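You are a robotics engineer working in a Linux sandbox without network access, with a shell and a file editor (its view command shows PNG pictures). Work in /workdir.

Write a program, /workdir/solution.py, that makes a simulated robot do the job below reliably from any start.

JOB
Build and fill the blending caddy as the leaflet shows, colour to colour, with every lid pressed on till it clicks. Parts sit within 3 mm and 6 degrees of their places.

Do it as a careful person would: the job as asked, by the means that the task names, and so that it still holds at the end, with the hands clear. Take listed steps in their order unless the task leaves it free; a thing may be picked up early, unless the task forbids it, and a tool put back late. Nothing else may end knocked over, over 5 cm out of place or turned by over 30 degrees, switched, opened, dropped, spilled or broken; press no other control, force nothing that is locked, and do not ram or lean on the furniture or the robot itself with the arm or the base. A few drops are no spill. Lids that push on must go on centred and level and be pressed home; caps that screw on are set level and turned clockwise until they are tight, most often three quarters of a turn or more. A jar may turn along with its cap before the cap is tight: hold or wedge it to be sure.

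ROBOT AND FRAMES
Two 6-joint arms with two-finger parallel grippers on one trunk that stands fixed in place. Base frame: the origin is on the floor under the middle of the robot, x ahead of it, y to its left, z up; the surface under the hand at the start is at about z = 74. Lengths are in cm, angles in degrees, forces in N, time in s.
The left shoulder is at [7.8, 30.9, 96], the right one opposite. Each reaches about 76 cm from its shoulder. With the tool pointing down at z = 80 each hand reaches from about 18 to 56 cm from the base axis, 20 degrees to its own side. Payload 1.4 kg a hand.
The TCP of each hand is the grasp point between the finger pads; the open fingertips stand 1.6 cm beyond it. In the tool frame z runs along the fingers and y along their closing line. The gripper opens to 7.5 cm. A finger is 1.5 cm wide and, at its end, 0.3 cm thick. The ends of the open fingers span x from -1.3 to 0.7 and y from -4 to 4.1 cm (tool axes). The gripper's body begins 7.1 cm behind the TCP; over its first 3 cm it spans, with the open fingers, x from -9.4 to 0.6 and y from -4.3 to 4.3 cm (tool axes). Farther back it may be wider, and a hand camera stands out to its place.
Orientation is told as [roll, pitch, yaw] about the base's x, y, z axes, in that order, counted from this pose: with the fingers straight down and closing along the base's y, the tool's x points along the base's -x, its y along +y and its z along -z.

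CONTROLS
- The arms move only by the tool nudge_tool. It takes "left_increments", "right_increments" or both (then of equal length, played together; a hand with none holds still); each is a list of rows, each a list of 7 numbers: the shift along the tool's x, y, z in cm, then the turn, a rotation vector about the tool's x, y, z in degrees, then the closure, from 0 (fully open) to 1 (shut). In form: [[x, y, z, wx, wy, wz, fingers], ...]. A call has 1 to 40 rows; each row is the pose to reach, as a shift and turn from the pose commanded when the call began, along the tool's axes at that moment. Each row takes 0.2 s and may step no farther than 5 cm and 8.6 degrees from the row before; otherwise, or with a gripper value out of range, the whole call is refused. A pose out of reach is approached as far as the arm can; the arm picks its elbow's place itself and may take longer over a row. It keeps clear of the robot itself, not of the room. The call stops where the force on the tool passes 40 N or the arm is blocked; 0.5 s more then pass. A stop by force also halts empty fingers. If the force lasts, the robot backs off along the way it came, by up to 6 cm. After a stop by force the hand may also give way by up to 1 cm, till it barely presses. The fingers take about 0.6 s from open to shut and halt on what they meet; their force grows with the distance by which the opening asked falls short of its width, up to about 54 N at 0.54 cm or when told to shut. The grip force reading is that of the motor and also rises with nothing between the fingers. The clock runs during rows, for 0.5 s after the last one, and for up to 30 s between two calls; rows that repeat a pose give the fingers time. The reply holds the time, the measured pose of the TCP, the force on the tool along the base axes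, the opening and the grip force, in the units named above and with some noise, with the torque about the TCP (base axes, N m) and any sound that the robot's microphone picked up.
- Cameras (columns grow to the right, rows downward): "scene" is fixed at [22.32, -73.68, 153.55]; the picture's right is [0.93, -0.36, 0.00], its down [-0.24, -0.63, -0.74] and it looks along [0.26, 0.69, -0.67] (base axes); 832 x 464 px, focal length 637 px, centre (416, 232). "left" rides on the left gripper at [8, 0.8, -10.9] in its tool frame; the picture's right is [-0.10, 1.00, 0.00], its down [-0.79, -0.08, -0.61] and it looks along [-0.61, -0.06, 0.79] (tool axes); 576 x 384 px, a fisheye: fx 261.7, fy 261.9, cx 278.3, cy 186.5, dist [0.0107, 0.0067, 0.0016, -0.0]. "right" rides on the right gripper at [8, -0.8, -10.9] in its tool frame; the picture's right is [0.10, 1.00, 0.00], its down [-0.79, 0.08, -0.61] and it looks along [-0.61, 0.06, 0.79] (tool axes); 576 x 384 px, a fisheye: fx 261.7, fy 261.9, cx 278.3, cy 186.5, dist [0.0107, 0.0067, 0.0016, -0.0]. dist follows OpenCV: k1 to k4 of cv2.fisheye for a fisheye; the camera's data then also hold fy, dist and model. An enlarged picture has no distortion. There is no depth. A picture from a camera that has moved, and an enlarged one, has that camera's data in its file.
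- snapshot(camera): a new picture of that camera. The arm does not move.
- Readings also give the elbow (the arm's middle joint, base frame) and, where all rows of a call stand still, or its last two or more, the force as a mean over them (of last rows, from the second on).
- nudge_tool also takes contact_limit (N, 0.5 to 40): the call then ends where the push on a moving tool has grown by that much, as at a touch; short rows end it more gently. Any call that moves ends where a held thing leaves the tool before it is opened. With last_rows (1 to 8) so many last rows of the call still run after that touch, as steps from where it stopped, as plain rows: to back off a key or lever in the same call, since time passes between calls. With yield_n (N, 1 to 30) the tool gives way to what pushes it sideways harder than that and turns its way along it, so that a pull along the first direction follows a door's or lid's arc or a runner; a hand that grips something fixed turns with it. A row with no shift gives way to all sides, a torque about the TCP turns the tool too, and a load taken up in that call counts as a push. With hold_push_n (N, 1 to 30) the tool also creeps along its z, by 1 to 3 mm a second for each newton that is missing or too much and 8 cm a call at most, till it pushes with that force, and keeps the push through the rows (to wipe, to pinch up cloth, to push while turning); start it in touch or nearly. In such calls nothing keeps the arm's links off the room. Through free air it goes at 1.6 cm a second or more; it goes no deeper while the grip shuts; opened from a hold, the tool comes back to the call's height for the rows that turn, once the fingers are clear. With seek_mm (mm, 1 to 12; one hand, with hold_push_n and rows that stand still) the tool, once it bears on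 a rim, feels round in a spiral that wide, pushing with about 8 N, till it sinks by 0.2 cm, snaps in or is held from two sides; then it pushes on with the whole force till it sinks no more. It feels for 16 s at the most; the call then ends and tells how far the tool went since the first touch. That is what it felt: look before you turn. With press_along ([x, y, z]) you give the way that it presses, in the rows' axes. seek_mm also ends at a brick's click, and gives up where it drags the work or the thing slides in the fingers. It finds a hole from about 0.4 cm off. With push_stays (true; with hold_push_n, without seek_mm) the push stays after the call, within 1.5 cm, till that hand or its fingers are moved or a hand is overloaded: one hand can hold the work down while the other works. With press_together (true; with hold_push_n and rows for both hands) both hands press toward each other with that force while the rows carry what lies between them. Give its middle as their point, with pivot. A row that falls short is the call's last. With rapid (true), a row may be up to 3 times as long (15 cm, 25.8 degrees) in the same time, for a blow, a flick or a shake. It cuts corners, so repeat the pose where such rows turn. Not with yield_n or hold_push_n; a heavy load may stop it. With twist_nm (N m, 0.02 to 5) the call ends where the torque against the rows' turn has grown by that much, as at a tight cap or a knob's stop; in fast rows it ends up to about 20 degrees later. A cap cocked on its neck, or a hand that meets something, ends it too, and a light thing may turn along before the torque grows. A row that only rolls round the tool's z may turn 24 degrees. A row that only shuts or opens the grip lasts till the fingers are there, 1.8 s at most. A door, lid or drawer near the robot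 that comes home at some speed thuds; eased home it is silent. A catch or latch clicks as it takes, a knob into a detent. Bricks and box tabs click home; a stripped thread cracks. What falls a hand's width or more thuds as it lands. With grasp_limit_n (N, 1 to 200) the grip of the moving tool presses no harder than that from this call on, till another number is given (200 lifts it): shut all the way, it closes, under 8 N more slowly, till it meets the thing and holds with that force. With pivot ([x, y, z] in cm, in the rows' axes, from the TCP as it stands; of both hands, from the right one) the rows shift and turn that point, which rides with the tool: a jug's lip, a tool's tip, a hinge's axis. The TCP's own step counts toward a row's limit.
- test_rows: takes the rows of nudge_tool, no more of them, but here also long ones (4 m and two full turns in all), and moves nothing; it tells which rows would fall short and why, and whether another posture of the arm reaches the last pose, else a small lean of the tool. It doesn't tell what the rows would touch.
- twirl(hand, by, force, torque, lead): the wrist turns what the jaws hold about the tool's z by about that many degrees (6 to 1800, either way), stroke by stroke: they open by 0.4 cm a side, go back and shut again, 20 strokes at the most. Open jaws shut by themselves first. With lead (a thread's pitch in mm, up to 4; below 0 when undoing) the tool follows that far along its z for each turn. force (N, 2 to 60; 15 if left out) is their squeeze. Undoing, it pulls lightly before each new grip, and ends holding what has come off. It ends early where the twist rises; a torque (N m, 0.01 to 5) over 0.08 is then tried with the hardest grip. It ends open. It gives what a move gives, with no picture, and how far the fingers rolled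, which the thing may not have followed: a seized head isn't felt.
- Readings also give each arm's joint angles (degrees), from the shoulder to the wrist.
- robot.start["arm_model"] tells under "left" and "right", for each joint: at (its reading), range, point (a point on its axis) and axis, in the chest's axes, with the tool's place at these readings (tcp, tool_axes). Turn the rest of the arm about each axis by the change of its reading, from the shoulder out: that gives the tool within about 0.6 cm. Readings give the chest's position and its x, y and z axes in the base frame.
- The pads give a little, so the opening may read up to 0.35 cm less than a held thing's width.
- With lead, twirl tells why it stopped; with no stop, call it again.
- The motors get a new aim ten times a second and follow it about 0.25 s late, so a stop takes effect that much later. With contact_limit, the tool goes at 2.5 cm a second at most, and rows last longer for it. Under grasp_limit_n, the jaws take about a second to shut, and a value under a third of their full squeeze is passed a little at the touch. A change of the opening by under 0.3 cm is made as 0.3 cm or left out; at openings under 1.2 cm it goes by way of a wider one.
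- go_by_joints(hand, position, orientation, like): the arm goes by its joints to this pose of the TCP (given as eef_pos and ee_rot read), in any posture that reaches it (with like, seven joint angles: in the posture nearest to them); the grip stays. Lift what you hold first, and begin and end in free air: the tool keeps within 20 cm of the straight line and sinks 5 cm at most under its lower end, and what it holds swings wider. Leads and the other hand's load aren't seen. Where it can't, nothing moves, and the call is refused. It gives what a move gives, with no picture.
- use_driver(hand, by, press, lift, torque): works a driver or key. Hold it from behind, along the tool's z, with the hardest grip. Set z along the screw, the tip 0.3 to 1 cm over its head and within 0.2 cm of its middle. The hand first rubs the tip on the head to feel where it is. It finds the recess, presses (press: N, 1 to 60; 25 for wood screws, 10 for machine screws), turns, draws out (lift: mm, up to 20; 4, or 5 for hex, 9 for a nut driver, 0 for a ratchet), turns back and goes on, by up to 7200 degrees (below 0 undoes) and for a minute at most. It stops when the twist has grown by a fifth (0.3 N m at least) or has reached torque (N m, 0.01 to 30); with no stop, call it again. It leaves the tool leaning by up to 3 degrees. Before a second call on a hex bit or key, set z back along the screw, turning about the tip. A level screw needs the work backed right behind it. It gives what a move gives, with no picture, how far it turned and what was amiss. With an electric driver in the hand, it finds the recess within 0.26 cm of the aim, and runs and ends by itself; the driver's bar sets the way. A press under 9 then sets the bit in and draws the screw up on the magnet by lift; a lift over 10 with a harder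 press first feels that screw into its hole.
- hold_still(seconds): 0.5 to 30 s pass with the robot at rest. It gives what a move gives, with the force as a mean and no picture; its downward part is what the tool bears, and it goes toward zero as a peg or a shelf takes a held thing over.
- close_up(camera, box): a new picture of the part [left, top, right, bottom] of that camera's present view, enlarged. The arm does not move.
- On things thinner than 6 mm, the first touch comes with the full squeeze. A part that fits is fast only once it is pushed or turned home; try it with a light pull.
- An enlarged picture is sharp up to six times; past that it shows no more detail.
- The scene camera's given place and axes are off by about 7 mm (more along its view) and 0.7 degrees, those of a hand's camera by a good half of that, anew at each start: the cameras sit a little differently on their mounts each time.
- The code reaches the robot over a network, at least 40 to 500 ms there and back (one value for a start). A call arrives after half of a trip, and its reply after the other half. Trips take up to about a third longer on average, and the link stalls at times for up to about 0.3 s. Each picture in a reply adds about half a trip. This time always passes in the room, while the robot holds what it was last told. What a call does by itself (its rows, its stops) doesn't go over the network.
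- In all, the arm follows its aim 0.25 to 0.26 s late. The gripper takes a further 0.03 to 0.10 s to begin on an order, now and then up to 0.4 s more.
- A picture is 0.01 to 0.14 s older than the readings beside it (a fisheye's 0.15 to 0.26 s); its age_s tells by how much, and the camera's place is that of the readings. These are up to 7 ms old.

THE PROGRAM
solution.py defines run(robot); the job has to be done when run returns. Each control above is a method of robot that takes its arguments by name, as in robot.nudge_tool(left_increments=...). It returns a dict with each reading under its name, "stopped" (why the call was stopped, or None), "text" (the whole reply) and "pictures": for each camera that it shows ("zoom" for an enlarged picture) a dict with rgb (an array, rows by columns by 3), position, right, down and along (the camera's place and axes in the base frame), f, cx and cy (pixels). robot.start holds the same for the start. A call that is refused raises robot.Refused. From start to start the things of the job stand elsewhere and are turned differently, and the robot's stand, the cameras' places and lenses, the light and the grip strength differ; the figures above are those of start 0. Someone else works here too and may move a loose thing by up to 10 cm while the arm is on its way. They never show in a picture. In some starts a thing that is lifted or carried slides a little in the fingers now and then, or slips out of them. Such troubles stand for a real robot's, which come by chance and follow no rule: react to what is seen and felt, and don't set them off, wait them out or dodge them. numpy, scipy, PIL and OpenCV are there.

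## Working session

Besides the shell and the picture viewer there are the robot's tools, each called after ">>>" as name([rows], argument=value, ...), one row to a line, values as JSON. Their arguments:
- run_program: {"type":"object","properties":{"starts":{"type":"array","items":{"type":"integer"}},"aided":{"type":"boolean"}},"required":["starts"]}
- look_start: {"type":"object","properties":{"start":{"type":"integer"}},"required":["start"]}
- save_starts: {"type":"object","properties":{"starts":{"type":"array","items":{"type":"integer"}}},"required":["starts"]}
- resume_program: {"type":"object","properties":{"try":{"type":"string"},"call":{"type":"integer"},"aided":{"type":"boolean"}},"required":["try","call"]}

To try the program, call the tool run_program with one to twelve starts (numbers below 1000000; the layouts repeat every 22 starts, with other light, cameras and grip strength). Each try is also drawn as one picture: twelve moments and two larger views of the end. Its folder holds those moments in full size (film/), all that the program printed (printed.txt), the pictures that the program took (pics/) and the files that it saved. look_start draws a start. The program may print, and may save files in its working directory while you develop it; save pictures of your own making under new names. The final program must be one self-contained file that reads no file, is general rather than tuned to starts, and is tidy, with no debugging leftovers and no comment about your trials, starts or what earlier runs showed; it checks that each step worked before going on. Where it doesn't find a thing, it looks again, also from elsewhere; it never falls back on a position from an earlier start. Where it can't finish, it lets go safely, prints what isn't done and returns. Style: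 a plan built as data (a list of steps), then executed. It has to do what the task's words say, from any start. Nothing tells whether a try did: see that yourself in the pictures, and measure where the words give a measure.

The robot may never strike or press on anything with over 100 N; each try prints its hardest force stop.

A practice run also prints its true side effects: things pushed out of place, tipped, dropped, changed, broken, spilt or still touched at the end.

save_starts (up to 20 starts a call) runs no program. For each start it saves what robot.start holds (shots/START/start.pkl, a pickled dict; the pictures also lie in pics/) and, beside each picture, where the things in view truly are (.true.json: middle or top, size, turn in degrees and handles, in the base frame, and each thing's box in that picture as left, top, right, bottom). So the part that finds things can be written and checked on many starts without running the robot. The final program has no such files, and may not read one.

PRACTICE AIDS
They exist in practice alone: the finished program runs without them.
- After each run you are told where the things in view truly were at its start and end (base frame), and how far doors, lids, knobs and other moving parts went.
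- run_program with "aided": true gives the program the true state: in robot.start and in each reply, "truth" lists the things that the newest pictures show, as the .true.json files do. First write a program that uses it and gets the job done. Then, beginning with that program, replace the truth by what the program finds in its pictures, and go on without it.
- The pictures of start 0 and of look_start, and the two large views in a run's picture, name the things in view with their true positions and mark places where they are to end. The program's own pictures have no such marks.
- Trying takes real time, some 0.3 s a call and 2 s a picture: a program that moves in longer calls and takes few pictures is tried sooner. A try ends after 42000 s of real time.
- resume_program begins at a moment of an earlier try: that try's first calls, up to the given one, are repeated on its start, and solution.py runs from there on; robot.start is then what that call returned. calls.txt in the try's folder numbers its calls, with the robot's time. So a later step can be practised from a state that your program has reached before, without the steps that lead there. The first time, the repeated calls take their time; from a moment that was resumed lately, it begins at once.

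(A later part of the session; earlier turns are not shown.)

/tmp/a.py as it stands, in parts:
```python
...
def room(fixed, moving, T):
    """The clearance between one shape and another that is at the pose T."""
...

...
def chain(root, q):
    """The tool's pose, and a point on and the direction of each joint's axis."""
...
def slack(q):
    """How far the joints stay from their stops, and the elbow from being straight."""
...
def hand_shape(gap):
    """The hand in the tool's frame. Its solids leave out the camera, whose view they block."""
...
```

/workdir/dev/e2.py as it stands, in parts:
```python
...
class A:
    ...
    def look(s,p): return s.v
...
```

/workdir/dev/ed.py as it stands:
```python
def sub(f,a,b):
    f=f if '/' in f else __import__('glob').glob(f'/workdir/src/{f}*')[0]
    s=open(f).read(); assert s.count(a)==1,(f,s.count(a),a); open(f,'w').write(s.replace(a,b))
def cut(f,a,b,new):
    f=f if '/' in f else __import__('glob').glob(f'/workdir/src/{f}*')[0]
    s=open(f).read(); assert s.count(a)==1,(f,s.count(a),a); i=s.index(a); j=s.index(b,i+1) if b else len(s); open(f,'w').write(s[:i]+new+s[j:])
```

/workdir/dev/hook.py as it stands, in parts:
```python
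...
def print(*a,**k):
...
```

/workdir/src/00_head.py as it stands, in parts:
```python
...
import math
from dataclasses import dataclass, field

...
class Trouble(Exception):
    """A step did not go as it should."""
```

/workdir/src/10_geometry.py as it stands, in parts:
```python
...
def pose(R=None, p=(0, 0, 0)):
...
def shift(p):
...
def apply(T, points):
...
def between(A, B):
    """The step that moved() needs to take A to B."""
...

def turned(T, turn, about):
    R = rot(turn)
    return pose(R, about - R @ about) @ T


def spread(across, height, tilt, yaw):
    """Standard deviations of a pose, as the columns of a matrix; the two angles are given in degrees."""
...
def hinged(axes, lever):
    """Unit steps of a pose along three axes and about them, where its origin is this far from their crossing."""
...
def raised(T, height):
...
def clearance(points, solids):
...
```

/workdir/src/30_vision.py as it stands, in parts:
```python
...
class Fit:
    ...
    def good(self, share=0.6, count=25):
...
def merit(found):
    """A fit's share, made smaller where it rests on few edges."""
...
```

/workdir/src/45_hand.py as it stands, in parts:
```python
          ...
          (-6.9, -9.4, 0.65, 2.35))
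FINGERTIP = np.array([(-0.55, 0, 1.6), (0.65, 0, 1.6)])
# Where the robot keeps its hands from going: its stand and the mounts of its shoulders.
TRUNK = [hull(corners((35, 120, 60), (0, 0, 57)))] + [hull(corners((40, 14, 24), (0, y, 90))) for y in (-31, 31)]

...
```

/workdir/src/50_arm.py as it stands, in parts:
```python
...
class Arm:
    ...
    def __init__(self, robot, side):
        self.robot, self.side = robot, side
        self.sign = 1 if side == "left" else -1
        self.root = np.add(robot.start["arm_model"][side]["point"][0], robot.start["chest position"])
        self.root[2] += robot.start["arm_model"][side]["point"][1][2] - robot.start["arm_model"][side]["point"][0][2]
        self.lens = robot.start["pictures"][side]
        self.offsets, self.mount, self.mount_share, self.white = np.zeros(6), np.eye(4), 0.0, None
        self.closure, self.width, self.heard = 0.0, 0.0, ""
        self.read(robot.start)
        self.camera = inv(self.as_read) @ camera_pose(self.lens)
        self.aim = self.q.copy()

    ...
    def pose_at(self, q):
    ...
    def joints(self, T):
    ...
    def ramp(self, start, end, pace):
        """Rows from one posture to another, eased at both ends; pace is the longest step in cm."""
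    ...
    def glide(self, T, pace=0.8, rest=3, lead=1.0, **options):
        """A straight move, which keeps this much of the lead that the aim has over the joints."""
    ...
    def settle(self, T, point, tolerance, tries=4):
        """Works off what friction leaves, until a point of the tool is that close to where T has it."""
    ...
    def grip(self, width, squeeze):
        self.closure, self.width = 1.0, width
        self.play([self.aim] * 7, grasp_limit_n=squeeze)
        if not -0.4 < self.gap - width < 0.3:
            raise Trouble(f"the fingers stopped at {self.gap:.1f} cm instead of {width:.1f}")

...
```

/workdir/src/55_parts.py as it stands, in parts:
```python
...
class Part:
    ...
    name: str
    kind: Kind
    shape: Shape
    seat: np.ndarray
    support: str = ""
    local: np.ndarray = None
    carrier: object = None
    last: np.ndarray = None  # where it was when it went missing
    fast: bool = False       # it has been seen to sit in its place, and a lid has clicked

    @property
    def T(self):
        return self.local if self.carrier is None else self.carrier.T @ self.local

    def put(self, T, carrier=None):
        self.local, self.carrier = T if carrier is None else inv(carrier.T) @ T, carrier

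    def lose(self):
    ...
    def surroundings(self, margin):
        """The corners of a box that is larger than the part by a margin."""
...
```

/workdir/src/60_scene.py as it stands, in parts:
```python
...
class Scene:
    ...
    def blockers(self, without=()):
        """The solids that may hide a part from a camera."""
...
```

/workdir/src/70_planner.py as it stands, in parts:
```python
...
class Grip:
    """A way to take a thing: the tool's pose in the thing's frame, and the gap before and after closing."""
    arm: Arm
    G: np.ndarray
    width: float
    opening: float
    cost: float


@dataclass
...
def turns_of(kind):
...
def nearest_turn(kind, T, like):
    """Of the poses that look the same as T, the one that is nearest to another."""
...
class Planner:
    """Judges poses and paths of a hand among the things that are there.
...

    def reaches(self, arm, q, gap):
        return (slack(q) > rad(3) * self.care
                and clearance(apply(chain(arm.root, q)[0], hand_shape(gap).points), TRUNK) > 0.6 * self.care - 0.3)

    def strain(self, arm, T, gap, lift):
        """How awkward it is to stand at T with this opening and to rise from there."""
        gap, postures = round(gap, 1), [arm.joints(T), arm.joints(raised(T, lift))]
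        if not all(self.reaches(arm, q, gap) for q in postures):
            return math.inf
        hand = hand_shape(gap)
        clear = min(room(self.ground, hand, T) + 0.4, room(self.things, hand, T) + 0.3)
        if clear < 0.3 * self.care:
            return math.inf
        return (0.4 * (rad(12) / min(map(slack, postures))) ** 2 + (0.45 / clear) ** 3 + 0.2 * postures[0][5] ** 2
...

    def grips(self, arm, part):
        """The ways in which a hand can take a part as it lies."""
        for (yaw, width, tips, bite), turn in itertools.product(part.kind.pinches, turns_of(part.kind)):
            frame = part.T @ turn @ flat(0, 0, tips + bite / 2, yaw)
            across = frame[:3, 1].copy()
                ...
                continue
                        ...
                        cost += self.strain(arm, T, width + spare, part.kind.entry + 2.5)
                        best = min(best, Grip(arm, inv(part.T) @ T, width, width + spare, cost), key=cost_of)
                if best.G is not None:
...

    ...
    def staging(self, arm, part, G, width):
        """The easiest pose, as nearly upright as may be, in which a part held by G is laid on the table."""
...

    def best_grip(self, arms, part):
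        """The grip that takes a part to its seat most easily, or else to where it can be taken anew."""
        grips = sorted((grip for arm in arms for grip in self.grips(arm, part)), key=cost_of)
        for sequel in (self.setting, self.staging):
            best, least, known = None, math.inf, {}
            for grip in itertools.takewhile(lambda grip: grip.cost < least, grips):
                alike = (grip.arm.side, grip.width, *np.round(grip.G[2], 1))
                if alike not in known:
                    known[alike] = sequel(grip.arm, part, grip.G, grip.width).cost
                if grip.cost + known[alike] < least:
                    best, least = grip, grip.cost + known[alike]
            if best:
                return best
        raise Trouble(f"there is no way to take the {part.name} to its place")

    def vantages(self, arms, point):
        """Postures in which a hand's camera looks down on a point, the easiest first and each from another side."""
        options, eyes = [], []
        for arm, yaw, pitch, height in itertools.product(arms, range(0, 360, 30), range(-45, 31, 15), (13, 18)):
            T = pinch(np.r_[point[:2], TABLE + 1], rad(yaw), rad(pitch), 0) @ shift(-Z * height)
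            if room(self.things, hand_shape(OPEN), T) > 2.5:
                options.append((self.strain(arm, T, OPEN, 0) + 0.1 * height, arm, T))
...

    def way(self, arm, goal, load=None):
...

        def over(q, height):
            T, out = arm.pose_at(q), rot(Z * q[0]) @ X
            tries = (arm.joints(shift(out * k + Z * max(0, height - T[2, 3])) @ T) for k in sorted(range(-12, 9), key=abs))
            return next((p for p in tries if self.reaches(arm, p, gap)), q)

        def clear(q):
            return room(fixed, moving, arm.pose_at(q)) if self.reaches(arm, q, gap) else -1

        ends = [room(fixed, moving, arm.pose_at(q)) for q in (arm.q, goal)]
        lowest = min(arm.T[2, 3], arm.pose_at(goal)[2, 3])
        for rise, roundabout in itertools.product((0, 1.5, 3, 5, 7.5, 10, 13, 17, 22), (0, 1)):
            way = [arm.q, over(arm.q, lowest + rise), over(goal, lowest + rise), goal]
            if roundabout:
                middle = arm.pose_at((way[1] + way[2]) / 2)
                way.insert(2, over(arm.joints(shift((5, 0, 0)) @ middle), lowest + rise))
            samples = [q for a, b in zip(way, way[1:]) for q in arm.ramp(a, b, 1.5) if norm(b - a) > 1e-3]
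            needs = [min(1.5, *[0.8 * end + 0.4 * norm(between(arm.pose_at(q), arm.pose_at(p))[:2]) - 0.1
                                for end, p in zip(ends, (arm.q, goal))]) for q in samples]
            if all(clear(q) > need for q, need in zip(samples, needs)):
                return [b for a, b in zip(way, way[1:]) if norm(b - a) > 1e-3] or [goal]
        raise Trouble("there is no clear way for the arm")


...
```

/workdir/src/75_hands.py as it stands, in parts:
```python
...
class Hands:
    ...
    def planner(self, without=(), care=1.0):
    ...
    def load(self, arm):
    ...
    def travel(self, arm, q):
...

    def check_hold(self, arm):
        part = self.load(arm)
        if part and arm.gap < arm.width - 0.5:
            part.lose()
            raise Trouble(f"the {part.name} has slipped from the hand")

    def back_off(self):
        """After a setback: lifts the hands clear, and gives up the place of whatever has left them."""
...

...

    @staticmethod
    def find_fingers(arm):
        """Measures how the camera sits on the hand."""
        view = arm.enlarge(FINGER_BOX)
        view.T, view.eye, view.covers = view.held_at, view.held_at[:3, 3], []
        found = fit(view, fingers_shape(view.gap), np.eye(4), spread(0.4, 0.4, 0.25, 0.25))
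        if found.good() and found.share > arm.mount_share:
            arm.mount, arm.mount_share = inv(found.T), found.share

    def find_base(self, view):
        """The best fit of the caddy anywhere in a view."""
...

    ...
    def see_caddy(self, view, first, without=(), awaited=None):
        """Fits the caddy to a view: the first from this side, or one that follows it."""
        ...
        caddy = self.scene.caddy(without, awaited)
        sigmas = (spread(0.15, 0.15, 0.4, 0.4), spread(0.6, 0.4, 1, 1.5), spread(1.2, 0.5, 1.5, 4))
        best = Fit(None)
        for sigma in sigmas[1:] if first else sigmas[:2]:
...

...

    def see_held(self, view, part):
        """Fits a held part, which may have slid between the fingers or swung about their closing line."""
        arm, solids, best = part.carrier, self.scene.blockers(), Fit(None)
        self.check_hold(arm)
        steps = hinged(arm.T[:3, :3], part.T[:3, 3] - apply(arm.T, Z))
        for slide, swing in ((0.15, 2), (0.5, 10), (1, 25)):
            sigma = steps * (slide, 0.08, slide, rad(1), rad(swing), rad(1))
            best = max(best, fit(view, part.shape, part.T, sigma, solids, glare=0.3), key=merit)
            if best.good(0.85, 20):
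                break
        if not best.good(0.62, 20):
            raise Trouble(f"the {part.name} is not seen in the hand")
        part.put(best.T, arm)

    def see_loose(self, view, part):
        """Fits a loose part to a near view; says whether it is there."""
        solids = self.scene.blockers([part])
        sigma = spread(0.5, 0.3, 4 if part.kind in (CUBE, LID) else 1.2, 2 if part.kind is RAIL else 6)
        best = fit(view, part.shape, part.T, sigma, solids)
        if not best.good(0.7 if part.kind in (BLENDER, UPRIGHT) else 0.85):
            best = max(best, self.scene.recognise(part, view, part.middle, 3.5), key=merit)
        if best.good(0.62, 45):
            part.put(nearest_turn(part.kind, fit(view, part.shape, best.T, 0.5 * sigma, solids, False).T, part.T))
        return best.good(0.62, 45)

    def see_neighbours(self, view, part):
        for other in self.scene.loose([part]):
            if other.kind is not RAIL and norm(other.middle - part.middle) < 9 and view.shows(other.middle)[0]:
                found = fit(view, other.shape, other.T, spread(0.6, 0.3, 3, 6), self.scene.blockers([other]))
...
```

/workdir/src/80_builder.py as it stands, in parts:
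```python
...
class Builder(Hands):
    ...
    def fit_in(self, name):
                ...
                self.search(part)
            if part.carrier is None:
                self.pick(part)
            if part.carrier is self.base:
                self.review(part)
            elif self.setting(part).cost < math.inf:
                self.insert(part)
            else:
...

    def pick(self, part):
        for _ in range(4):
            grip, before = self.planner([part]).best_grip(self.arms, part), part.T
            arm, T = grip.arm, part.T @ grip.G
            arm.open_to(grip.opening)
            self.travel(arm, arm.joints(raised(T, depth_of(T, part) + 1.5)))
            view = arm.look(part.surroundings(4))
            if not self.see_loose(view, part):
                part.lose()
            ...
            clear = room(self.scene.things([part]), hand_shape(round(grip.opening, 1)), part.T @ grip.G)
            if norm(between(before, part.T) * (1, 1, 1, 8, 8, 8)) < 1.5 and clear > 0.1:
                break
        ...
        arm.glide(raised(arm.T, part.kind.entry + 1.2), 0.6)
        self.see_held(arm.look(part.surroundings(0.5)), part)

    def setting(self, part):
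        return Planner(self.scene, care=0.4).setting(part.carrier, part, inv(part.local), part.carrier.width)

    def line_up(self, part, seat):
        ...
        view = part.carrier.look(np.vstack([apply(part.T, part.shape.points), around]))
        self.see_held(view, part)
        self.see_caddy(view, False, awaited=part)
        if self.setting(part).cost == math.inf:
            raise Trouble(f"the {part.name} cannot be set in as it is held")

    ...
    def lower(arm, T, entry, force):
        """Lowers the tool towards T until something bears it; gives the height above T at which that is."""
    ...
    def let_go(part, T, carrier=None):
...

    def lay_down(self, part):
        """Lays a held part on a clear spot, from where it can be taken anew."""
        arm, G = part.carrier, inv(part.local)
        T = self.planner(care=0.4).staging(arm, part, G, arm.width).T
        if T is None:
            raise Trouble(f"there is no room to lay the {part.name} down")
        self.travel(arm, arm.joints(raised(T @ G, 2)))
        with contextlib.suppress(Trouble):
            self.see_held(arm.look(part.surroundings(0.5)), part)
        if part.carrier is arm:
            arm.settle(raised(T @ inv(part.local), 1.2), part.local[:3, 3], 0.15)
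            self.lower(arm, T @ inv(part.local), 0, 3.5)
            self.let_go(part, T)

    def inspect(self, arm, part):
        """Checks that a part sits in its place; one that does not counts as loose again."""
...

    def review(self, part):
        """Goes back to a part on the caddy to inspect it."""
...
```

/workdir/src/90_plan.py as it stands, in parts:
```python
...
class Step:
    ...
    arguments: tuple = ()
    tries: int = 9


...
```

```bash
cd /workdir; ls runs | tail -20; cat dev/sum.py; cat dev/lib.py; cat dev/lint.py; grep -n "Trying\|Sliding" runs/021_start1[012]/log.txt runs/021_start[37]/log.txt | cut -c1-200
```

```text
018_start1
019_start1
019_start6
019_start9
020_start1
020_start6
020_start9
021_start0
021_start10
021_start11
021_start12
021_start13
021_start14
021_start2
021_start3
021_start4
021_start5
021_start7
021_start8
022_start3
import sys,glob,re
for d in sorted(glob.glob(f'/workdir/runs/{sys.argv[1]}_*'),key=lambda d:int(d.split('start')[1])):
    L=open(d+'/log.txt').read().split('\n'); o=[]; pecks=0; name=None; low={}
    def flush():
        if name and pecks>1: o.append(f'{name}x{pecks}')
    for l in L:
        m=re.match(r'(insert|press|pick|lay_down|search|review|drag|look_all_over) ?(.*) t=',l)
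        if m:
            flush(); pecks=0; name=m[2] if m[1]=='insert' else None
            if m[1] in('lay_down','search','review','drag'): o.append(m[1].upper()+' '+m[2])
        if l.startswith('   lower'): pecks+=1
        m=re.match(r' +v(\d+) (caddy|held|loose|seated) (\S+)/(\d+)',l)
        if m: low[m[2]]=min(low.get(m[2],(9,)),(float(m[3]),int(m[1])))
        if l.startswith(('CRASH','END')): o.append(l[:40])
    print(d.split('/')[-1],'; '.join(o),'|',' '.join(f'{k}:{v[0]}@{v[1]}' for k,v in low.items()))
import glob,pickle,sys,json,time
for _f in sorted(glob.glob('/workdir/src/[0-9]*.py')): exec(compile(open(_f).read(),_f,'exec'))
np.set_printoptions(precision=3,suppress=True,linewidth=180)
def draw(view,fits,solids=()):
    im=np.clip(255*(np.maximum(view.image,0)/max(0.5,np.percentile(view.image,99)))**0.75,0,255).astype('u1')[:,:,::-1].copy()
    for shape,f in fits:
        idx,P,px,*_=visible_edges(view,shape,f.T,solids)
        hit=dict(zip(f.debug[0],f.debug[4])) if hasattr(f,'debug') else {}
        for i,p in zip(idx,px): cv2.circle(im,(int(p[0]*8),int(p[1]*8)),8,(0,255,0) if hit.get(i,0)>0.5 else (0,0,255),-1,cv2.LINE_AA,3)
    return im
def sheet(ims,n,name='/workdir/dev/t.png',k=1.0):
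    ims=[cv2.resize(i,None,fx=k,fy=k,interpolation=cv2.INTER_AREA) for i in ims]
    h=max(i.shape[0] for i in ims); w=max(i.shape[1] for i in ims); M=np.zeros((h*((len(ims)+n-1)//n),w*n,3),'u1')
    for j,i in enumerate(ims): M[j//n*h:j//n*h+i.shape[0],j%n*w:j%n*w+i.shape[1]]=i
    cv2.imwrite(name,M)
def label(im,t): cv2.putText(im,t,(5,22),0,.7,(0,255,255),2); return im
def load_view(d,n):
    d=sorted(glob.glob(f'/workdir/runs/{d}*'))[-1]
    r=pickle.load(open(f'{d}/v{n:03d}.pkl','rb')); p=dict(r['pic']); p['rgb']=cv2.imdecode(p['rgb'],1)
    v=View(p,r['white']); v.T=r['T']; v.eye=v.T[:3,3]; v.covers=placed(hand_shape(round(r['gap'],1)).solids,r['tool']); v.rec=r; v.raw=p['rgb']
    return v
class Fake:
    class Refused(Exception): pass
    def __init__(s,st): s.start=st
def rundir(d): return sorted(glob.glob(f'/workdir/runs/{d}*'),key=len)[0]
def load_view(d,n):
    r=pickle.load(open(f'{rundir(d)}/v{n:03d}.pkl','rb')); p=dict(r['pic']); p['rgb']=cv2.imdecode(p['rgb'],1)
    v=View(p,r['white']); v.T=r['T']; v.eye=v.T[:3,3]; v.covers=placed(hand_shape(round(r['gap'],1)).solids,r['tool']); v.rec=r; v.raw=p['rgb']
    v.q,v.gap,v.n=r['q'],r['gap'],n; off,mount,root=r['state']['arms'][r['side']]; v.held_at=inv(r['tool']@mount)@r['T']
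    return v
def restore(d,n,survey=True):
    """builder as it was at view n"""
    B=Builder(Fake(pickle.load(open('/workdir/shots/0/start.pkl','rb')))); v=load_view(d,n); st=v.rec['state']; A={a.side:a for a in B.arms}
    for s,(o,m,r) in st['arms'].items(): A[s].offsets,A[s].mount,A[s].root=o,m,r; A[s].q=A[s].posture(REST); A[s].aim=A[s].q.copy()
    V=[]; k=1
    while len(V)<10:
        w=load_view(d,k); k+=1
        if w.f<400: V.append(A[w.rec['side']].place(w))
    if survey:
        B.base.put(load_view(d,k+ (1 if load_view(d,k).rec['state']['base'] is None else 0)).rec['state']['base']); B.scene.chart(V)
    B.views=V; B.base.put(st['base']); a=A[v.rec['side']]; a.q=v.q; a.aim=v.q.copy(); a.gap=v.gap; a.width=v.gap; B.arm=a
    B.scene.rack=[(box((25,4.4,7),-3.5*Z),T) for _,T in st['rack']]
    for k,(L,c) in st['parts'].items(): p=B.scene.parts[k]; p.local=L; p.carrier=B.base if c=='base' else A.get(c)
    return B,v
import ast,sys,builtins,glob
src=''.join(open(f).read() for f in sorted(glob.glob('/workdir/src/*.py'))); t=ast.parse(src)
defined=set(dir(builtins)); used=[]; attrs=set(); defs=[]
for n in ast.walk(t):
    if isinstance(n,(ast.FunctionDef,ast.ClassDef)): defined.add(n.name); defs.append(n.name)
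    elif isinstance(n,ast.arg): defined.add(n.arg)
    elif isinstance(n,ast.alias): defined.add((n.asname or n.name).split('.')[0]); defs.append((n.asname or n.name))
    elif isinstance(n,ast.ExceptHandler) and n.name: defined.add(n.name)
    elif isinstance(n,ast.Name):
        if isinstance(n.ctx,ast.Store): defined.add(n.id); defs.append(n.id)
        else: used.append(n.id)
    elif isinstance(n,ast.Attribute): attrs.add(n.attr)
print('undefined',set(used)-defined); print('unused',set(defs)-set(used)-attrs-{'run','_','__init__'})
print('long',[(i+1,len(l)) for i,l in enumerate(src.split('\n')) if len(l)>120],len(src.split('\n')))
runs/021_start10/log.txt:127:Trying to press the yellow lid on: stopped in row 16 (left hand): the held thing left the tool; the commanded pose is now the measured one.
runs/021_start10/log.txt:136:Trying to press the yellow lid on: stopped in row 5 (left hand): the held thing left the tool; the commanded pose is now the measured one.
runs/021_start10/log.txt:140:Trying to press the yellow lid on: there is no way to take the yellow lid to its place.
runs/021_start10/log.txt:142:Trying to press the yellow lid on: there is no way to take the yellow lid to its place.
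runs/021_start10/log.txt:144:Trying to press the yellow lid on: there is no way to take the yellow lid to its place.
runs/021_start10/log.txt:146:Trying to press the yellow lid on: there is no way to take the yellow lid to its place.
runs/021_start10/log.txt:148:Trying to press the yellow lid on: there is no way to take the yellow lid to its place.
runs/021_start10/log.txt:150:Trying to press the yellow lid on: there is no way to take the yellow lid to its place.
runs/021_start10/log.txt:152:Trying to press the yellow lid on: there is no way to take the yellow lid to its place.
runs/021_start11/log.txt:14:Trying to set the pink ink cube in its pocket: stopped in row 5 (left hand): the held thing left the tool; the commanded pose is now the measured one.
runs/021_start11/log.txt:20:Trying to set the pink ink cube in its pocket: there is no way to take the pink cube to its place.
runs/021_start11/log.txt:22:Trying to set the pink ink cube in its pocket: there is no way to take the pink cube to its place.
runs/021_start11/log.txt:24:Trying to set the pink ink cube in its pocket: there is no way to take the pink cube to its place.
runs/021_start11/log.txt:26:Trying to set the pink ink cube in its pocket: there is no way to take the pink cube to its place.
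runs/021_start11/log.txt:28:Trying to set the pink ink cube in its pocket: there is no way to take the pink cube to its place.
runs/021_start11/log.txt:30:Trying to set the pink ink cube in its pocket: there is no way to take the pink cube to its place.
runs/021_start11/log.txt:32:Trying to set the pink ink cube in its pocket: there is no way to take the pink cube to its place.
runs/021_start11/log.txt:34:Trying to set the pink ink cube in its pocket: there is no way to take the pink cube to its place.
runs/021_start12/log.txt:64:Trying to set the teal ink cube in its pocket: the teal cube is not where it was.
runs/021_start12/log.txt:216:Trying to stand the first upright in its slot: the first upright is not seen in the hand.
runs/021_start12/log.txt:220:Trying to stand the first upright in its slot: the first upright is not seen in the hand.
runs/021_start12/log.txt:224:Trying to stand the first upright in its slot: a move was refused: row 1 steps farther than a row can; nothing moved.
runs/021_start12/log.txt:234:Trying to stand the first upright in its slot: the base is not where it was.
runs/021_start12/log.txt:303:Trying to lay the rail on the uprights: the rail sits awry.
runs/021_start12/log.txt:338:Trying to hang the orange blender in the rail: stopped in row 7 (right hand): the held thing left the tool; the commanded pose is now the measured one.
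runs/021_start3/log.txt:3:Sliding the base: the base is not where it was.
runs/021_start3/log.txt:7:Sliding the base: the base is not where it was.
runs/021_start3/log.txt:11:Sliding the base: stopped in row 5 (left hand): the force on the tool changed by as much as was asked; the commanded pose now lies on the row's line, as far along as the too
runs/021_start3/log.txt:13:Trying to draw the base within reach: stopped in row 21 (left hand): the arm was blocked; the commanded pose is now the measured one.
runs/021_start7/log.txt:71:Trying to set the purple ink cube in its pocket: there is no clear way for the arm.
runs/021_start7/log.txt:73:Trying to set the purple ink cube in its pocket: there is no clear way for the arm.
runs/021_start7/log.txt:75:Trying to set the purple ink cube in its pocket: there is no clear way for the arm.
```

```bash
cd /workdir; sed -n 118,142p runs/021_start10/log.txt | cut -c1-220; echo; sed -n 1,22p runs/021_start11/log.txt | cut -c1-220; echo; sed -n 200,262p runs/021_start12/log.txt | cut -c1-220; echo; sed -n 1,24p runs/021_start3/log.txt | cut -c1-200
```

```text
   v62 seated 0.99/182 [-0.8 -0.9 0.9|-0.7 -0.4 0.1]  TRUE [1.36 0.43 1.5 ] yaw 0 tilt 0
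   lower -0.12 of 0.00 [-0.4 0.3 -1.2|0.2 0.2 -0.1] F [-1.7  2.   5. ]
   heard ['heard: snap'] F [-0.3 -0.3 10.4]
pick yellow lid t=549 real=752 cpu=43
   grip left pitch -8 width 3.3 open 4.7 cost 1.0 at [33.88 43.07 74.68] tilt 18
    v63 loose 0.96/182 [-2.2 -1.8 2.0|-0.4 -0.8 0.3]
    v64 held 1.00/174 [-0.8 0.3 -2.8|-0.0 0.9 0.1]
insert yellow lid t=570 real=773 cpu=45
   !play stopped in row 16 (left hand): the held thing left the tool; the commanded pose is now the measured one
Trying to press the yellow lid on: stopped in row 16 (left hand): the held thing left the tool; the commanded pose is now the measured one.
search yellow lid t=580 real=784 cpu=46
    v65 recognise yellow lid 1.00/190 at [38.91 26.06 75.34] tilt 7 cpu 0.2 
pick yellow lid t=583 real=790 cpu=47
   grip left pitch -7 width 3.3 open 4.2 cost 1.6 at [38.96 26.02 74.8 ] tilt 7
    v66 loose 1.00/190 [-1.8 1.7 1.9|3.9 5.6 0.2]
    v67 held 1.00/175 [0.5 0.4 -2.2|-0.2 0.4 0.1]
insert yellow lid t=603 real=812 cpu=49
   !play stopped in row 5 (left hand): the held thing left the tool; the commanded pose is now the measured one
Trying to press the yellow lid on: stopped in row 5 (left hand): the held thing left the tool; the commanded pose is now the measured one.
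search yellow lid t=611 real=818 cpu=50
    v68 recognise yellow lid 0.96/183 at [39.11 26.67 74.8 ] tilt 10 cpu 0.4 
pick yellow lid t=615 real=824 cpu=51
Trying to press the yellow lid on: there is no way to take the yellow lid to its place.
pick yellow lid t=621 real=830 cpu=53
Trying to press the yellow lid on: there is no way to take the yellow lid to its place.

drag  t=41 real=153 cpu=25
    v13 caddy 0.98/447 [-1.0 0.8 -0.1|-0.2 0.4 0.0]
    v14 caddy 0.98/449 [5.4 2.3 2.7|-0.3 0.6 0.0]
pick pink cube t=108 real=218 cpu=26
   grip left pitch 2 width 3.3 open 4.7 cost 0.6 at [42.16 37.19 74.88] tilt 2
    v15 loose 0.93/197 [0.1 -0.4 0.5|0.9 -0.5 -0.8]
    v16 held 0.99/180 [0.6 0.4 -1.1|-0.2 -0.9 0.1]
insert pink cube t=128 real=241 cpu=28
    v17 caddy 0.97/396 [0.7 -0.2 -0.6|0.1 -0.2 -0.0]
    v18 held 0.98/177 [-0.1 -0.3 -0.1|-0.2 1.5 0.1]
    v18 caddy 0.99/183 [-0.2 0.0 0.0|0.2 0.1 0.1]
   line [-0.8 -2.3 24.0|-2.2 -0.0 -0.5]  TRUE [-1.07 -3.09 23.5 ] yaw 0 tilt 1
   !play stopped in row 5 (left hand): the held thing left the tool; the commanded pose is now the measured one
Trying to set the pink ink cube in its pocket: stopped in row 5 (left hand): the held thing left the tool; the commanded pose is now the measured one.
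search pink cube t=141 real=260 cpu=28
    v19 recognise pink cube 0.68/87 at [29.6  12.56 75.3 ] tilt 79 cpu 1.2 TRUE [27.5, 16.1, 87.0] tilt 3
    v20 recognise pink cube 0.51/108 at [24.46 13.98 76.58] tilt 104 cpu 0.7 TRUE [28.6, 45.3, 97.0] tilt 6
    v21 recognise pink cube 0.84/68 at [31.17 13.67 75.62] tilt 105 cpu 1.2 TRUE [24.0, 16.1, 86.8] tilt 12
pick pink cube t=170 real=302 cpu=33
Trying to set the pink ink cube in its pocket: there is no way to take the pink cube to its place.
pick pink cube t=177 real=310 cpu=34
Trying to set the pink ink cube in its pocket: there is no way to take the pink cube to its place.

press purple lid t=967 real=1224 cpu=64
    v90 caddy 0.93/321 [-1.4 -0.4 -0.6|0.2 0.2 -0.1]
    v91 caddy 0.93/275 [-0.0 -0.1 -0.1|0.0 0.2 -0.0]
   v91 seated 0.94/170 [0.5 -0.5 1.6|0.2 -0.0 0.3] 
   lower -0.13 of 0.00 [-0.3 -0.4 -1.3|-0.1 0.2 -0.0] F [ 2.  -1.7  7.5]
   heard ['heard: snap'] F [ 1.6 -0.6 14.1]
pick first upright t=1001 real=1256 cpu=65
   grip right pitch 6 width 0.98 open 2.4 cost 0.5 at [ 44.1  -28.24  74.87] tilt 2
    v92 loose 0.93/145 [2.2 0.9 -0.7|1.0 -0.7 -1.9]
    v93 held 0.94/108 [3.0 0.6 -0.2|0.4 1.2 0.6]
insert first upright t=1029 real=1286 cpu=67
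    v94 caddy 0.85/283 [5.2 5.2 -0.3|1.5 -0.2 0.4]
    v95 held 0.73/76 [26.6 -2.2 0.9|0.7 32.8 0.1]
    v95 caddy 0.83/164 [0.3 0.3 -0.2|-0.2 -0.1 0.0]
   line [0.9 36.8 30.1|35.1 1.1 -0.8]  TRUE [ 0.57 29.53 12.  ] yaw 0 tilt 34
    v96 held 0.57/62 [0.0 0.0 0.0|0.0 0.0 0.0]
Trying to stand the first upright in its slot: the first upright is not seen in the hand.
insert first upright t=1052 real=1325 cpu=67
    v97 caddy 0.62/206 [1.5 -1.3 -2.4|-0.1 -0.3 -0.5]
    v98 held 0.59/62 [0.0 0.0 0.0|0.0 0.0 0.0]
Trying to stand the first upright in its slot: the first upright is not seen in the hand.
lay_down first upright t=1062 real=1340 cpu=67
    v99 held 0.91/97 [49.8 -2.9 -46.4|1.7 44.0 -0.9]
   !play a move was refused: row 1 steps farther than a row can; nothing moved
Trying to stand the first upright in its slot: a move was refused: row 1 steps farther than a row can; nothing moved.
lay_down first upright t=1073 real=1358 cpu=68
    v100 held 0.89/137 [0.3 -0.5 -1.3|-0.3 0.5 0.1]
   lower 0.19 of 0.00 [0.6 -0.5 1.9|-0.1 -0.5 0.2] F [2.9 2.7 4.9]
pick first upright t=1099 real=1386 cpu=69
   grip right pitch 60 width 0.98 open 1.9 cost 3.5 at [ 55.9  -17.29  76.19] tilt 90
    v101 loose 0.98/167 [1.4 -2.1 1.7|0.1 0.1 0.0]
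    v102 held 0.99/112 [1.9 -0.8 1.1|0.2 0.1 0.1]
insert first upright t=1120 real=1407 cpu=70
    v103 caddy 0.53/174 [0.0 0.0 0.0|0.0 0.0 0.0]
Trying to stand the first upright in its slot: the base is not where it was.
lay_down first upright t=1146 real=1447 cpu=72
    v105 held 0.98/108 [-1.4 0.8 3.0|0.1 -1.8 0.2]
   lower -0.21 of 0.00 [1.3 0.9 -2.1|0.3 -0.6 0.2] F [-0.6 -0.8  6.1]
pick first upright t=1188 real=1501 cpu=73
   grip right pitch 20 width 4.39 open 5.8 cost 1.6 at [ 50. -14.  74.] tilt 0
    v106 loose 0.99/165 [1.2 5.1 -0.1|-0.2 0.1 0.1]
    v107 held 0.98/160 [1.4 0.4 -1.1|0.8 0.3 1.0]
insert first upright t=1211 real=1522 cpu=74
    v108 caddy 0.82/177 [0.2 5.4 2.5|-0.2 0.4 0.0]
    v109 held 0.96/145 [-0.5 -0.7 0.3|0.1 -0.0 0.1]
    v109 caddy 0.82/147 [-0.3 -0.2 0.1|0.0 -0.1 -0.2]
   line [3.7 7.3 26.5|0.3 -0.3 -0.5]  TRUE [ 2.84  6.56 27.  ] yaw -1 tilt 1
    v110 held 0.98/149 [0.2 -0.1 -0.1|0.0 0.1 0.0]
    v110 caddy 0.84/134 [-0.5 -0.6 -0.3|-0.0 0.1 -0.2]
   line [-1.1 -1.1 18.6|-0.2 0.2 0.3]  TRUE [-0.78 -0.85 20.  ] yaw 0 tilt 0
   lower 1.15 of 1.30 [-1.1 0.0 11.5|-0.0 0.2 0.0] F [-3.2 -2.   4.5]
    v111 held 0.97/147 [0.2 0.3 -0.1|-0.1 0.0 -0.0]
    v111 caddy 0.84/136 [0.2 -0.2 0.7|-0.0 -0.1 -0.1]
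   line [-1.2 -1.6 16.1|-0.2 0.0 0.1]  TRUE [-0.78 -0.85 17.  ] yaw 0 tilt 1
   lower -0.18 of 1.30 [0.3 0.5 -1.8|-0.1 0.0 -0.0] F [1.1 0.4 7.5]
    v112 caddy 0.74/103 [0.5 0.5 0.1|0.1 -0.0 0.1]
   v112 seated 0.96/130 [0.4 0.2 -0.6|0.2 -0.2 -0.0]  TRUE [-0.57  0.13 -0.  ] yaw 0 tilt 0
pick second upright t=1272 real=1609 cpu=75
   grip right pitch 1 width 0.98 open 2.4 cost 0.5 at [ 41.41 -39.7   75.  ] tilt 1
    v113 loose 0.87/147 [-0.4 0.2 -0.1|-0.4 -0.8 0.4]
    v114 held 0.98/95 [-0.7 -0.3 -0.6|0.7 -0.0 0.4]
insert second upright t=1297 real=1637 cpu=77
    v115 caddy 0.84/322 [1.5 -0.0 -2.1|0.9 -0.1 0.1]

drag  t=38 real=130 cpu=24
    v13 caddy 0.16/73 [0.0 0.0 0.0|0.0 0.0 0.0]
Sliding the base: the base is not where it was.
   !play a pose is out of reach
drag  t=79 real=169 cpu=27
    v15 caddy 0.46/197 [0.0 0.0 0.0|0.0 0.0 0.0]
Sliding the base: the base is not where it was.
drag  t=110 real=195 cpu=30
    v17 caddy 0.97/434 [-12.9 5.2 -12.4|0.6 4.7 0.1]
   !play stopped in row 5 (left hand): the force on the tool changed by as much as was asked; the commanded pose now lies on the row's line, as far along as the tool got
Sliding the base: stopped in row 5 (left hand): the force on the tool changed by as much as was asked; the commanded pose now lies on the row's line, as far along as the tool got.
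   !play stopped in row 21 (left hand): the arm was blocked; the commanded pose is now the measured one
Trying to draw the base within reach: stopped in row 21 (left hand): the arm was blocked; the commanded pose is now the measured one.
drag  t=144 real=225 cpu=34
    v19 caddy 0.92/380 [0.0 0.9 -0.3|1.3 0.1 0.1]
    v20 caddy 0.91/375 [3.7 -1.7 1.9|1.2 -0.1 1.8]
pick pink cube t=192 real=280 cpu=35
   grip left pitch 13 width 3.3 open 4.7 cost 0.7 at [45.56 29.77 75.02] tilt 3
    v21 loose 0.93/197 [3.4 -0.5 -2.0|-0.1 -1.3 -0.5]
    v22 held 0.98/181 [2.3 0.5 -0.2|-0.3 -1.0 0.1]
insert pink cube t=215 real=303 cpu=37
    v23 caddy 0.98/255 [5.9 -4.5 0.2|-1.6 0.2 -0.2]
    v24 held 0.98/179 [-0.4 -0.3 0.1|-0.1 0.3 -0.1]
    v24 caddy 0.98/231 [-0.4 0.2 0.4|0.0 -0.0 -0.0]
```

```bash
cd /workdir; python - <<'E'
import glob,re,collections,numpy as np
S=collections.defaultdict(list); M=collections.defaultdict(list)
for f in glob.glob('runs/02[01]_*/log.txt'):
    name=None
    for l in open(f):
        m=re.match(r'(insert|press|pick|lay_down|search|review) (.*) t=',l)
        if m: name=m[2].split()[-1]; act=m[1]
        m=re.match(r' +v(\d+) held (\S+)/(\d+) \[(.*)\|(.*)\]',l)
        if m:
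            S[name].append(float(m[2])); t=np.array(m[4].split(),float); r=np.array(m[5].split(),float)
            if act=='insert': M[name].append((np.linalg.norm(t),np.linalg.norm(r),f.split('/')[1],m[1]))
for k,v in S.items(): print(k,len(v),np.percentile(v,[0,2,5,10,25,50]).round(2),[(round(a,1),round(b,1),c[9:],d) for a,b,c,d in sorted(M[k],key=lambda e:-e[0])[:6]])
E
sed -n 60,84p runs/021_start7/log.txt | cut -c1-160; cat dev/h1.py
```

```text
cube 232 [0.78 0.88 0.92 0.94 0.96 0.98] [(np.float64(1.9), np.float64(4.2), '13', '34'), (np.float64(1.8), np.float64(0.2), '12', '19'), (np.float64(1.7), np.float64(3.0), '9', '37'), (np.float64(1.6), np.float64(3.1), '1', '32'), (np.float64(1.5), np.float64(1.2), '10', '32'), (np.float64(1.5), np.float64(0.8), '10', '44')]
lid 205 [0.71 0.86 0.96 0.97 0.99 1.  ] [(np.float64(3.6), np.float64(1.1), '9', '57'), (np.float64(3.0), np.float64(1.0), '10', '50'), (np.float64(2.9), np.float64(0.9), '9', '49'), (np.float64(2.5), np.float64(0.6), '13', '84'), (np.float64(2.1), np.float64(2.0), '13', '68'), (np.float64(1.7), np.float64(0.3), '5', '74')]
upright 125 [0.57 0.78 0.9  0.94 0.96 0.98] [(np.float64(26.7), np.float64(32.8), '12', '95'), (np.float64(2.7), np.float64(1.0), '2', '95'), (np.float64(2.4), np.float64(0.6), '1', '98'), (np.float64(2.3), np.float64(0.1), '9', '89'), (np.float64(2.3), np.float64(1.6), '1', '102'), (np.float64(2.2), np.float64(1.0), '3', '104')]
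rail 48 [0.81 0.82 0.85 0.87 0.91 0.93] [(np.float64(3.2), np.float64(0.4), '6', '108'), (np.float64(3.0), np.float64(0.2), '4', '102'), (np.float64(2.0), np.float64(0.4), '2', '101'), (np.float64(1.9), np.float64(0.1), '3', '111'), (np.float64(1.8), np.float64(0.1), '1', '129'), (np.float64(1.6), np.float64(0.2), '9', '102')]
blender 197 [0.74 0.81 0.83 0.87 0.92 0.94] [(np.float64(4.7), np.float64(0.6), '0', '131'), (np.float64(3.8), np.float64(0.4), '8', '116'), (np.float64(3.5), np.float64(0.7), '8', '115'), (np.float64(3.2), np.float64(2.7), '9', '132'), (np.float64(3.0), np.float64(0.3), '8', '139'), (np.float64(2.6), np.float64(0.4), '4', '120')]
    v40 held 0.99/182 [0.3 0.0 -0.6|-0.3 0.2 -0.0]
    v40 caddy 0.92/218 [0.1 0.0 0.5|0.0 -0.1 0.0]
   line [-0.7 -0.5 10.7|0.2 0.0 -0.1]  TRUE [-1.16 -0.13 10.5 ] yaw 0 tilt 1
   lower -0.05 of 0.60 [0.4 0.6 -0.5|0.1 0.1 0.0] F [ 1.3 -2.3  7. ]
    v41 caddy 0.96/241 [-0.2 0.4 1.1|-0.2 -0.0 0.1]
   v41 seated 0.96/213 [0.2 -0.2 -0.3|-0.1 -0.3 -0.1]  TRUE [-1.16 -0.13 -0.5 ] yaw 0 tilt 0
pick purple cube t=297 real=458 cpu=37
   grip left pitch -7 width 3.3 open 4.7 cost 0.5 at [27.47 39.22 74.14] tilt 2
    v42 loose 0.92/197 [-4.1 -5.3 -1.9|2.1 3.0 -1.7]
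    v43 held 0.98/218 [2.2 0.3 -0.5|0.6 -1.1 0.1]
insert purple cube t=318 real=481 cpu=39
Trying to set the purple ink cube in its pocket: there is no clear way for the arm.
insert purple cube t=323 real=487 cpu=39
Trying to set the purple ink cube in its pocket: there is no clear way for the arm.
lay_down purple cube t=328 real=493 cpu=39
Trying to set the purple ink cube in its pocket: there is no clear way for the arm.
insert purple cube t=333 real=500 cpu=40
    v44 caddy 0.86/397 [-1.0 -0.1 -1.5|-0.1 0.3 0.1]
    v45 held 0.99/222 [0.7 -0.1 -0.2|0.1 0.3 0.1]
    v45 caddy 0.98/177 [-0.1 -0.3 -0.0|0.2 0.1 0.0]
   line [-0.1 0.8 28.2|0.5 -0.1 -0.8]  TRUE [-0.21 -0.06 28.5 ] yaw -1 tilt 0
    v46 held 0.99/222 [0.5 -0.2 -0.3|0.0 0.4 0.1]
    v46 caddy 0.93/148 [-0.5 -0.7 0.6|0.0 0.1 -0.1]
   line [-0.2 0.1 9.7|-0.3 0.0 0.4]  TRUE [-0.21 -0.06  9.5 ] yaw 0 tilt 0
   lower -0.04 of 0.60 [1.0 -0.0 -0.4|-0.2 -0.1 0.4] F [0.3 0.1 3.9]
from lib import *
import re
ims=[]
for d in ('019_start9','019_start6'):
  log=open(rundir(d)+'/log.txt').read()
  for n in [int(x) for x in re.findall(r'v(\d+) held',log)][::3]+([77,79,81] if d[-1]=='9' else []):
    B,v=restore(d,n,False); p=B.load(B.arm); tool=v.rec['tool']; T=tool@p.local
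    sig=hinged(tool[:3,:3],T[:3,3]-apply(tool,Z))*(.5,.08,.5,rad(1),rad(10),rad(1)); so=B.scene.blockers()
    f=fit(v,p.shape,T,sig,so); g=fit(v,p.shape,T,sig,so,glare=.3)
    print(d[-1],n,p.name,'%.2f %.2f'%(f.share,g.share),(between(f.T,g.T)*(10,10,10,57,57,57)).round(1))
    if d[-1]=='9' and n in(77,79): ims.append(draw(v,[(p.shape,g)],so))
sheet(ims,3)
```

```bash
cd /workdir; cp -r src bak/src_022; cat > dev/edit1.py <<'E'
from ed import *
# ---- geometry helper
sub('10','''def turned(T, turn, about):''','''def apart(A, B):
    """How much two poses of a part differ, with turns counted as the way of a point 8 cm off."""
    return norm(between(A, B) * (1, 1, 1, 8, 8, 8))


def turned(T, turn, about):''')
sub('45','''FINGERTIP = np.array([(-0.55, 0, 1.6), (0.65, 0, 1.6)])
''','''FINGERTIP = np.array([(-0.55, 0, 1.6), (0.65, 0, 1.6)])
BETWEEN_PADS = np.array([(x, 0, z) for x in (-0.55, 0, 0.65) for z in (0, 0.8, 1.6)])
''')
# ---- planner
sub('70','''    opening: float
    cost: float
''','''    opening: float
    cost: float
    direct: bool = True  # it goes to its seat without being laid down on the way
''')
cut('70','    def reaches(self, arm, q, gap):','    def strain(','''    @staticmethod
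    def leeway(arm, q, gap):
        """How far a posture keeps from the joints' stops and from the trunk, in usual margins."""
        hand = apply(chain(arm.root, q)[0], hand_shape(gap).points)
        return min(slack(q) / rad(3), (clearance(hand, TRUNK) + 0.3) / 0.6)

    def reaches(self, arm, q, gap):
        return slack(q) > 0 and self.leeway(arm, q, gap) > self.care

''')
sub('70','''    def grips(self, arm, part):
        """The ways in which a hand can take a part as it lies."""
        for (yaw, width, tips, bite), turn in itertools.product(part.kind.pinches, turns_of(part.kind)):
            frame = part.T @ turn @''','''    def grips(self, arm, part, lying):
        """The ways in which a hand can take a part that is lying at this pose."""
        for (yaw, width, tips, bite), turn in itertools.product(part.kind.pinches, turns_of(part.kind)):
            frame = lying @ turn @''')
sub('70','inv(part.T) @ T, width, width + spare','inv(lying) @ T, width, width + spare')
cut('70','    def best_grip(','    def vantages(','''    def best_grip(self, arms, part):
        """The grip that takes a part most easily to its seat or to where it can be taken anew, if there is one.

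        A part that was seen too deep in what bears it is reckoned to lie higher.
        """
        best, least = None, math.inf
        for higher in (0, 0.4, 0.8):
            grips = sorted((grip for arm in arms for grip in self.grips(arm, part, raised(part.T, higher))), key=cost_of)
            for direct, detour in ((True, 0), (False, 8 * (1 + part.regrips) ** 2)):
                sequel, known = self.setting if direct else self.staging, {}
                for grip in itertools.takewhile(lambda grip: grip.cost + detour < least, grips):
                    alike = (grip.arm.side, grip.width, *np.round(grip.G[2], 1))
                    if alike not in known:
                        known[alike] = detour + sequel(grip.arm, part, grip.G, grip.width).cost
                    if grip.cost + known[alike] < least:
                        best, least = replace(grip, direct=direct), grip.cost + known[alike]
            if best:
                break
        return best

''')
sub('00','from dataclasses import dataclass, field','from dataclasses import dataclass, field, replace')
sub('55','''    fast: bool = False ''','''    regrips: int = 0         # how often it has been laid down on its way
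    fast: bool = False ''')
sub('70','''        def clear(q):
            return room(fixed, moving, arm.pose_at(q)) if self.reaches(arm, q, gap) else -1

        ends = [room(fixed, moving, arm.pose_at(q)) for q in (arm.q, goal)]
''','''        def clear(q):
            """Near its ends, a way need not be much freer than they are."""
            T = arm.pose_at(q)
            need = min(1.5, *[end - 0.2 * abs(end) - 0.1 + 0.4 * norm(between(T, U)[:2]) for end, U in ends])
            return self.leeway(arm, q, gap) > tightest and room(fixed, moving, T) > need

        ends = [(room(fixed, moving, T), T) for T in (arm.T, arm.pose_at(goal))]
        tightest = min(self.care, *[self.leeway(arm, q, gap) - 0.5 for q in (arm.q, goal)])
''')
sub('70','''            samples = [q for a, b in zip(way, way[1:]) for q in arm.ramp(a, b, 1.5) if norm(b - a) > 1e-3]
            needs = [min(1.5, *[0.8 * end + 0.4 * norm(between(arm.pose_at(q), arm.pose_at(p))[:2]) - 0.1
                                for end, p in zip(ends, (arm.q, goal))]) for q in samples]
            if all(clear(q) > need for q, need in zip(samples, needs)):
                return [b for a, b in zip(way, way[1:]) if norm(b - a) > 1e-3] or [goal]
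''','''            legs = [(a, b) for a, b in zip(way, way[1:]) if norm(b - a) > 1e-3]
            if all(clear(q) for a, b in legs for q in arm.ramp(a, b, 1.5)):
                return [b for _, b in legs] or [goal]
''')
sub('70','''            T, out = arm.pose_at(q), rot(Z * q[0]) @ X
            tries = (arm.joints(shift(out * k + Z * max(0, height - T[2, 3])) @ T) for k in sorted(range(-12, 9), key=abs))
''','''            T, out = raised(arm.pose_at(q), max(0, height - arm.pose_at(q)[2, 3])), rot(Z * q[0]) @ X
            tries = (arm.joints(shift(out * k) @ T) for k in sorted(range(-12, 9), key=abs))
''')
# ---- hands
cut('75','    def check_hold(','    def back_off(','''    def check_hold(self, arm):
        part = self.load(arm)
        if part and arm.gap < 0.45:
            part.lose()
            raise Trouble(f"the {part.name} has slipped from the hand")

''')
sub('75','''        sigmas = (spread(0.15, 0.15, 0.4, 0.4), spread(0.6, 0.4, 1, 1.5), spread(1.2, 0.5, 1.5, 4))
''','''        sigmas = (spread(0.15, 0.15, 0.4, 0.4), spread(0.6, 0.4, 1, 1.5), spread(1.2, 0.5, 1.5, 4),
                  hinged(view.T[:3, :3], guess[:3, 3] - view.eye) @ spread(0.7, 0.7, 3, 2))
''')
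cut('75','    def see_held(','    def see_loose(','''    def see_held(self, view, part):
        """Fits a held part, which may have slid or swung between the fingers; says whether it is seen."""
        arm, solids, before = part.carrier, self.scene.blockers(), part.T
        closing, pads = arm.T[:3, 1], apply(arm.T, Z)
        self.check_hold(arm)

        def tried(view, T, slide, swing):
            sigma = hinged(arm.T[:3, :3], T[:3, 3] - pads) * (slide, 0.08, slide, rad(1), rad(swing), rad(1))
            found = fit(view, part.shape, T, sigma, solids, glare=0.3)
            found.share *= clearance(apply(inv(found.T) @ arm.T, BETWEEN_PADS), part.shape.solids) < 0.15
            return found

        best = tried(view, before, 0.15, 2)
        if not best.good(0.85, 20):
            best = max(best, tried(view, before, 0.5, 10), key=merit)
        if not best.good(0.8, 20):
            wide = arm.look(part.surroundings(4))
            other = max((tried(wide, raised(turned(before, closing * rad(swing), pads), -slide), 0.5, 8)
                         for swing in range(-90, 91, 15) for slide in (0, 1.2)), key=merit)
            if merit(other) > merit(tried(wide, best.T, 0.15, 2)) + 0.05:
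                best = other
        if best.good(0.62, 20):
            part.put(nearest_turn(part.kind, best.T, before), arm)
        if apart(before, part.T) > 1.5:
            raise Trouble(f"the {part.name} has shifted in the hand")
        return best.good(0.62, 20)

''')
# ---- builder
sub('80','''            if part.carrier is None:
                self.pick(part)
            if part.carrier is self.base:
                self.review(part)
            elif self.setting(part).cost < math.inf:
''','''            direct = part.carrier is not None or self.pick(part).direct
            if part.carrier is self.base:
                self.review(part)
            elif direct and self.setting(part).cost < math.inf:
''')
sub('80','''    def pick(self, part):
        for _ in range(4):
            grip, before = self.planner([part]).best_grip(self.arms, part), part.T
''','''    def pick(self, part):
        """Takes up a loose part; gives the grip."""
        for _ in range(4):
            grip, before = self.planner([part]).best_grip(self.arms, part), part.T
            if grip is None:
                part.lose()
                raise Trouble(f"there is no way to take the {part.name} to its place")
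''')
sub('80','if norm(between(before, part.T) * (1, 1, 1, 8, 8, 8)) < 1.5 and clear','if apart(before, part.T) < 1.5 and clear')
sub('80','''        self.see_held(arm.look(part.surroundings(0.5)), part)

    def setting(self, part):
        return Planner(self.scene, care=0.4).setting(part.carrier, part, inv(part.local), part.carrier.width)
''','''        if not self.see_held(arm.look(part.surroundings(0.5)), part):
            raise Trouble(f"the {part.name} is not seen in the hand")
        return grip

    def setting(self, part):
        return Planner(self.scene, care=0.4).setting(part.carrier, part, inv(part.local), part.carrier.gap)
''')
sub('80','''        self.see_held(view, part)
        self.see_caddy(view, False, awaited=part)
''','''        if not self.see_held(view, part):
            raise Trouble(f"the {part.name} is not seen in the hand")
        self.see_caddy(view, False, awaited=part)
''')
cut('80','    def lay_down(','    def inspect(','''    def lay_down(self, part):
        """Lays a held part on a clear spot, from where it can be taken anew."""
        arm = part.carrier
        T = self.planner(care=0.4).staging(arm, part, inv(part.local), arm.gap).T
        if T is None:
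            raise Trouble(f"there is no room to lay the {part.name} down")
        self.travel(arm, arm.joints(raised(T @ inv(part.local), 2.5)))
        self.see_held(arm.look(part.surroundings(0.5)), part)
        arm.glide(raised(T @ inv(part.local), 1.4))
        arm.settle(raised(T @ inv(part.local), 1.4), part.local[:3, 3], 0.15)
        self.lower(arm, T @ inv(part.local), 0, 3.5)
        self.let_go(part, T)
        part.regrips += 1

''')
sub('50','''        self.closure, self.width, self.heard = 0.0, 0.0, ""''','''        self.closure, self.heard = 0.0, ""''')
sub('50','''        self.closure, self.width = 1.0, width
''','''        self.closure = 1.0
''')
sub('90','tries: int = 9','tries: int = 12')
E
cd dev; python edit1.py; python lint.py; grep -n "\.width" ../src/*.py | cut -c1-140
```

```text
undefined set()
unused set()
long [(1090, 121), (1179, 125), (1321, 121)] 1968
../src/70_planner.py:133:                    alike = (grip.arm.side, grip.width, *np.round(grip.G[2], 1))
../src/70_planner.py:135:                        known[alike] = detour + sequel(grip.arm, part, grip.G, grip.width).cost
../src/80_builder.py:100:            arm.grip(grip.width, part.kind.squeeze)
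```

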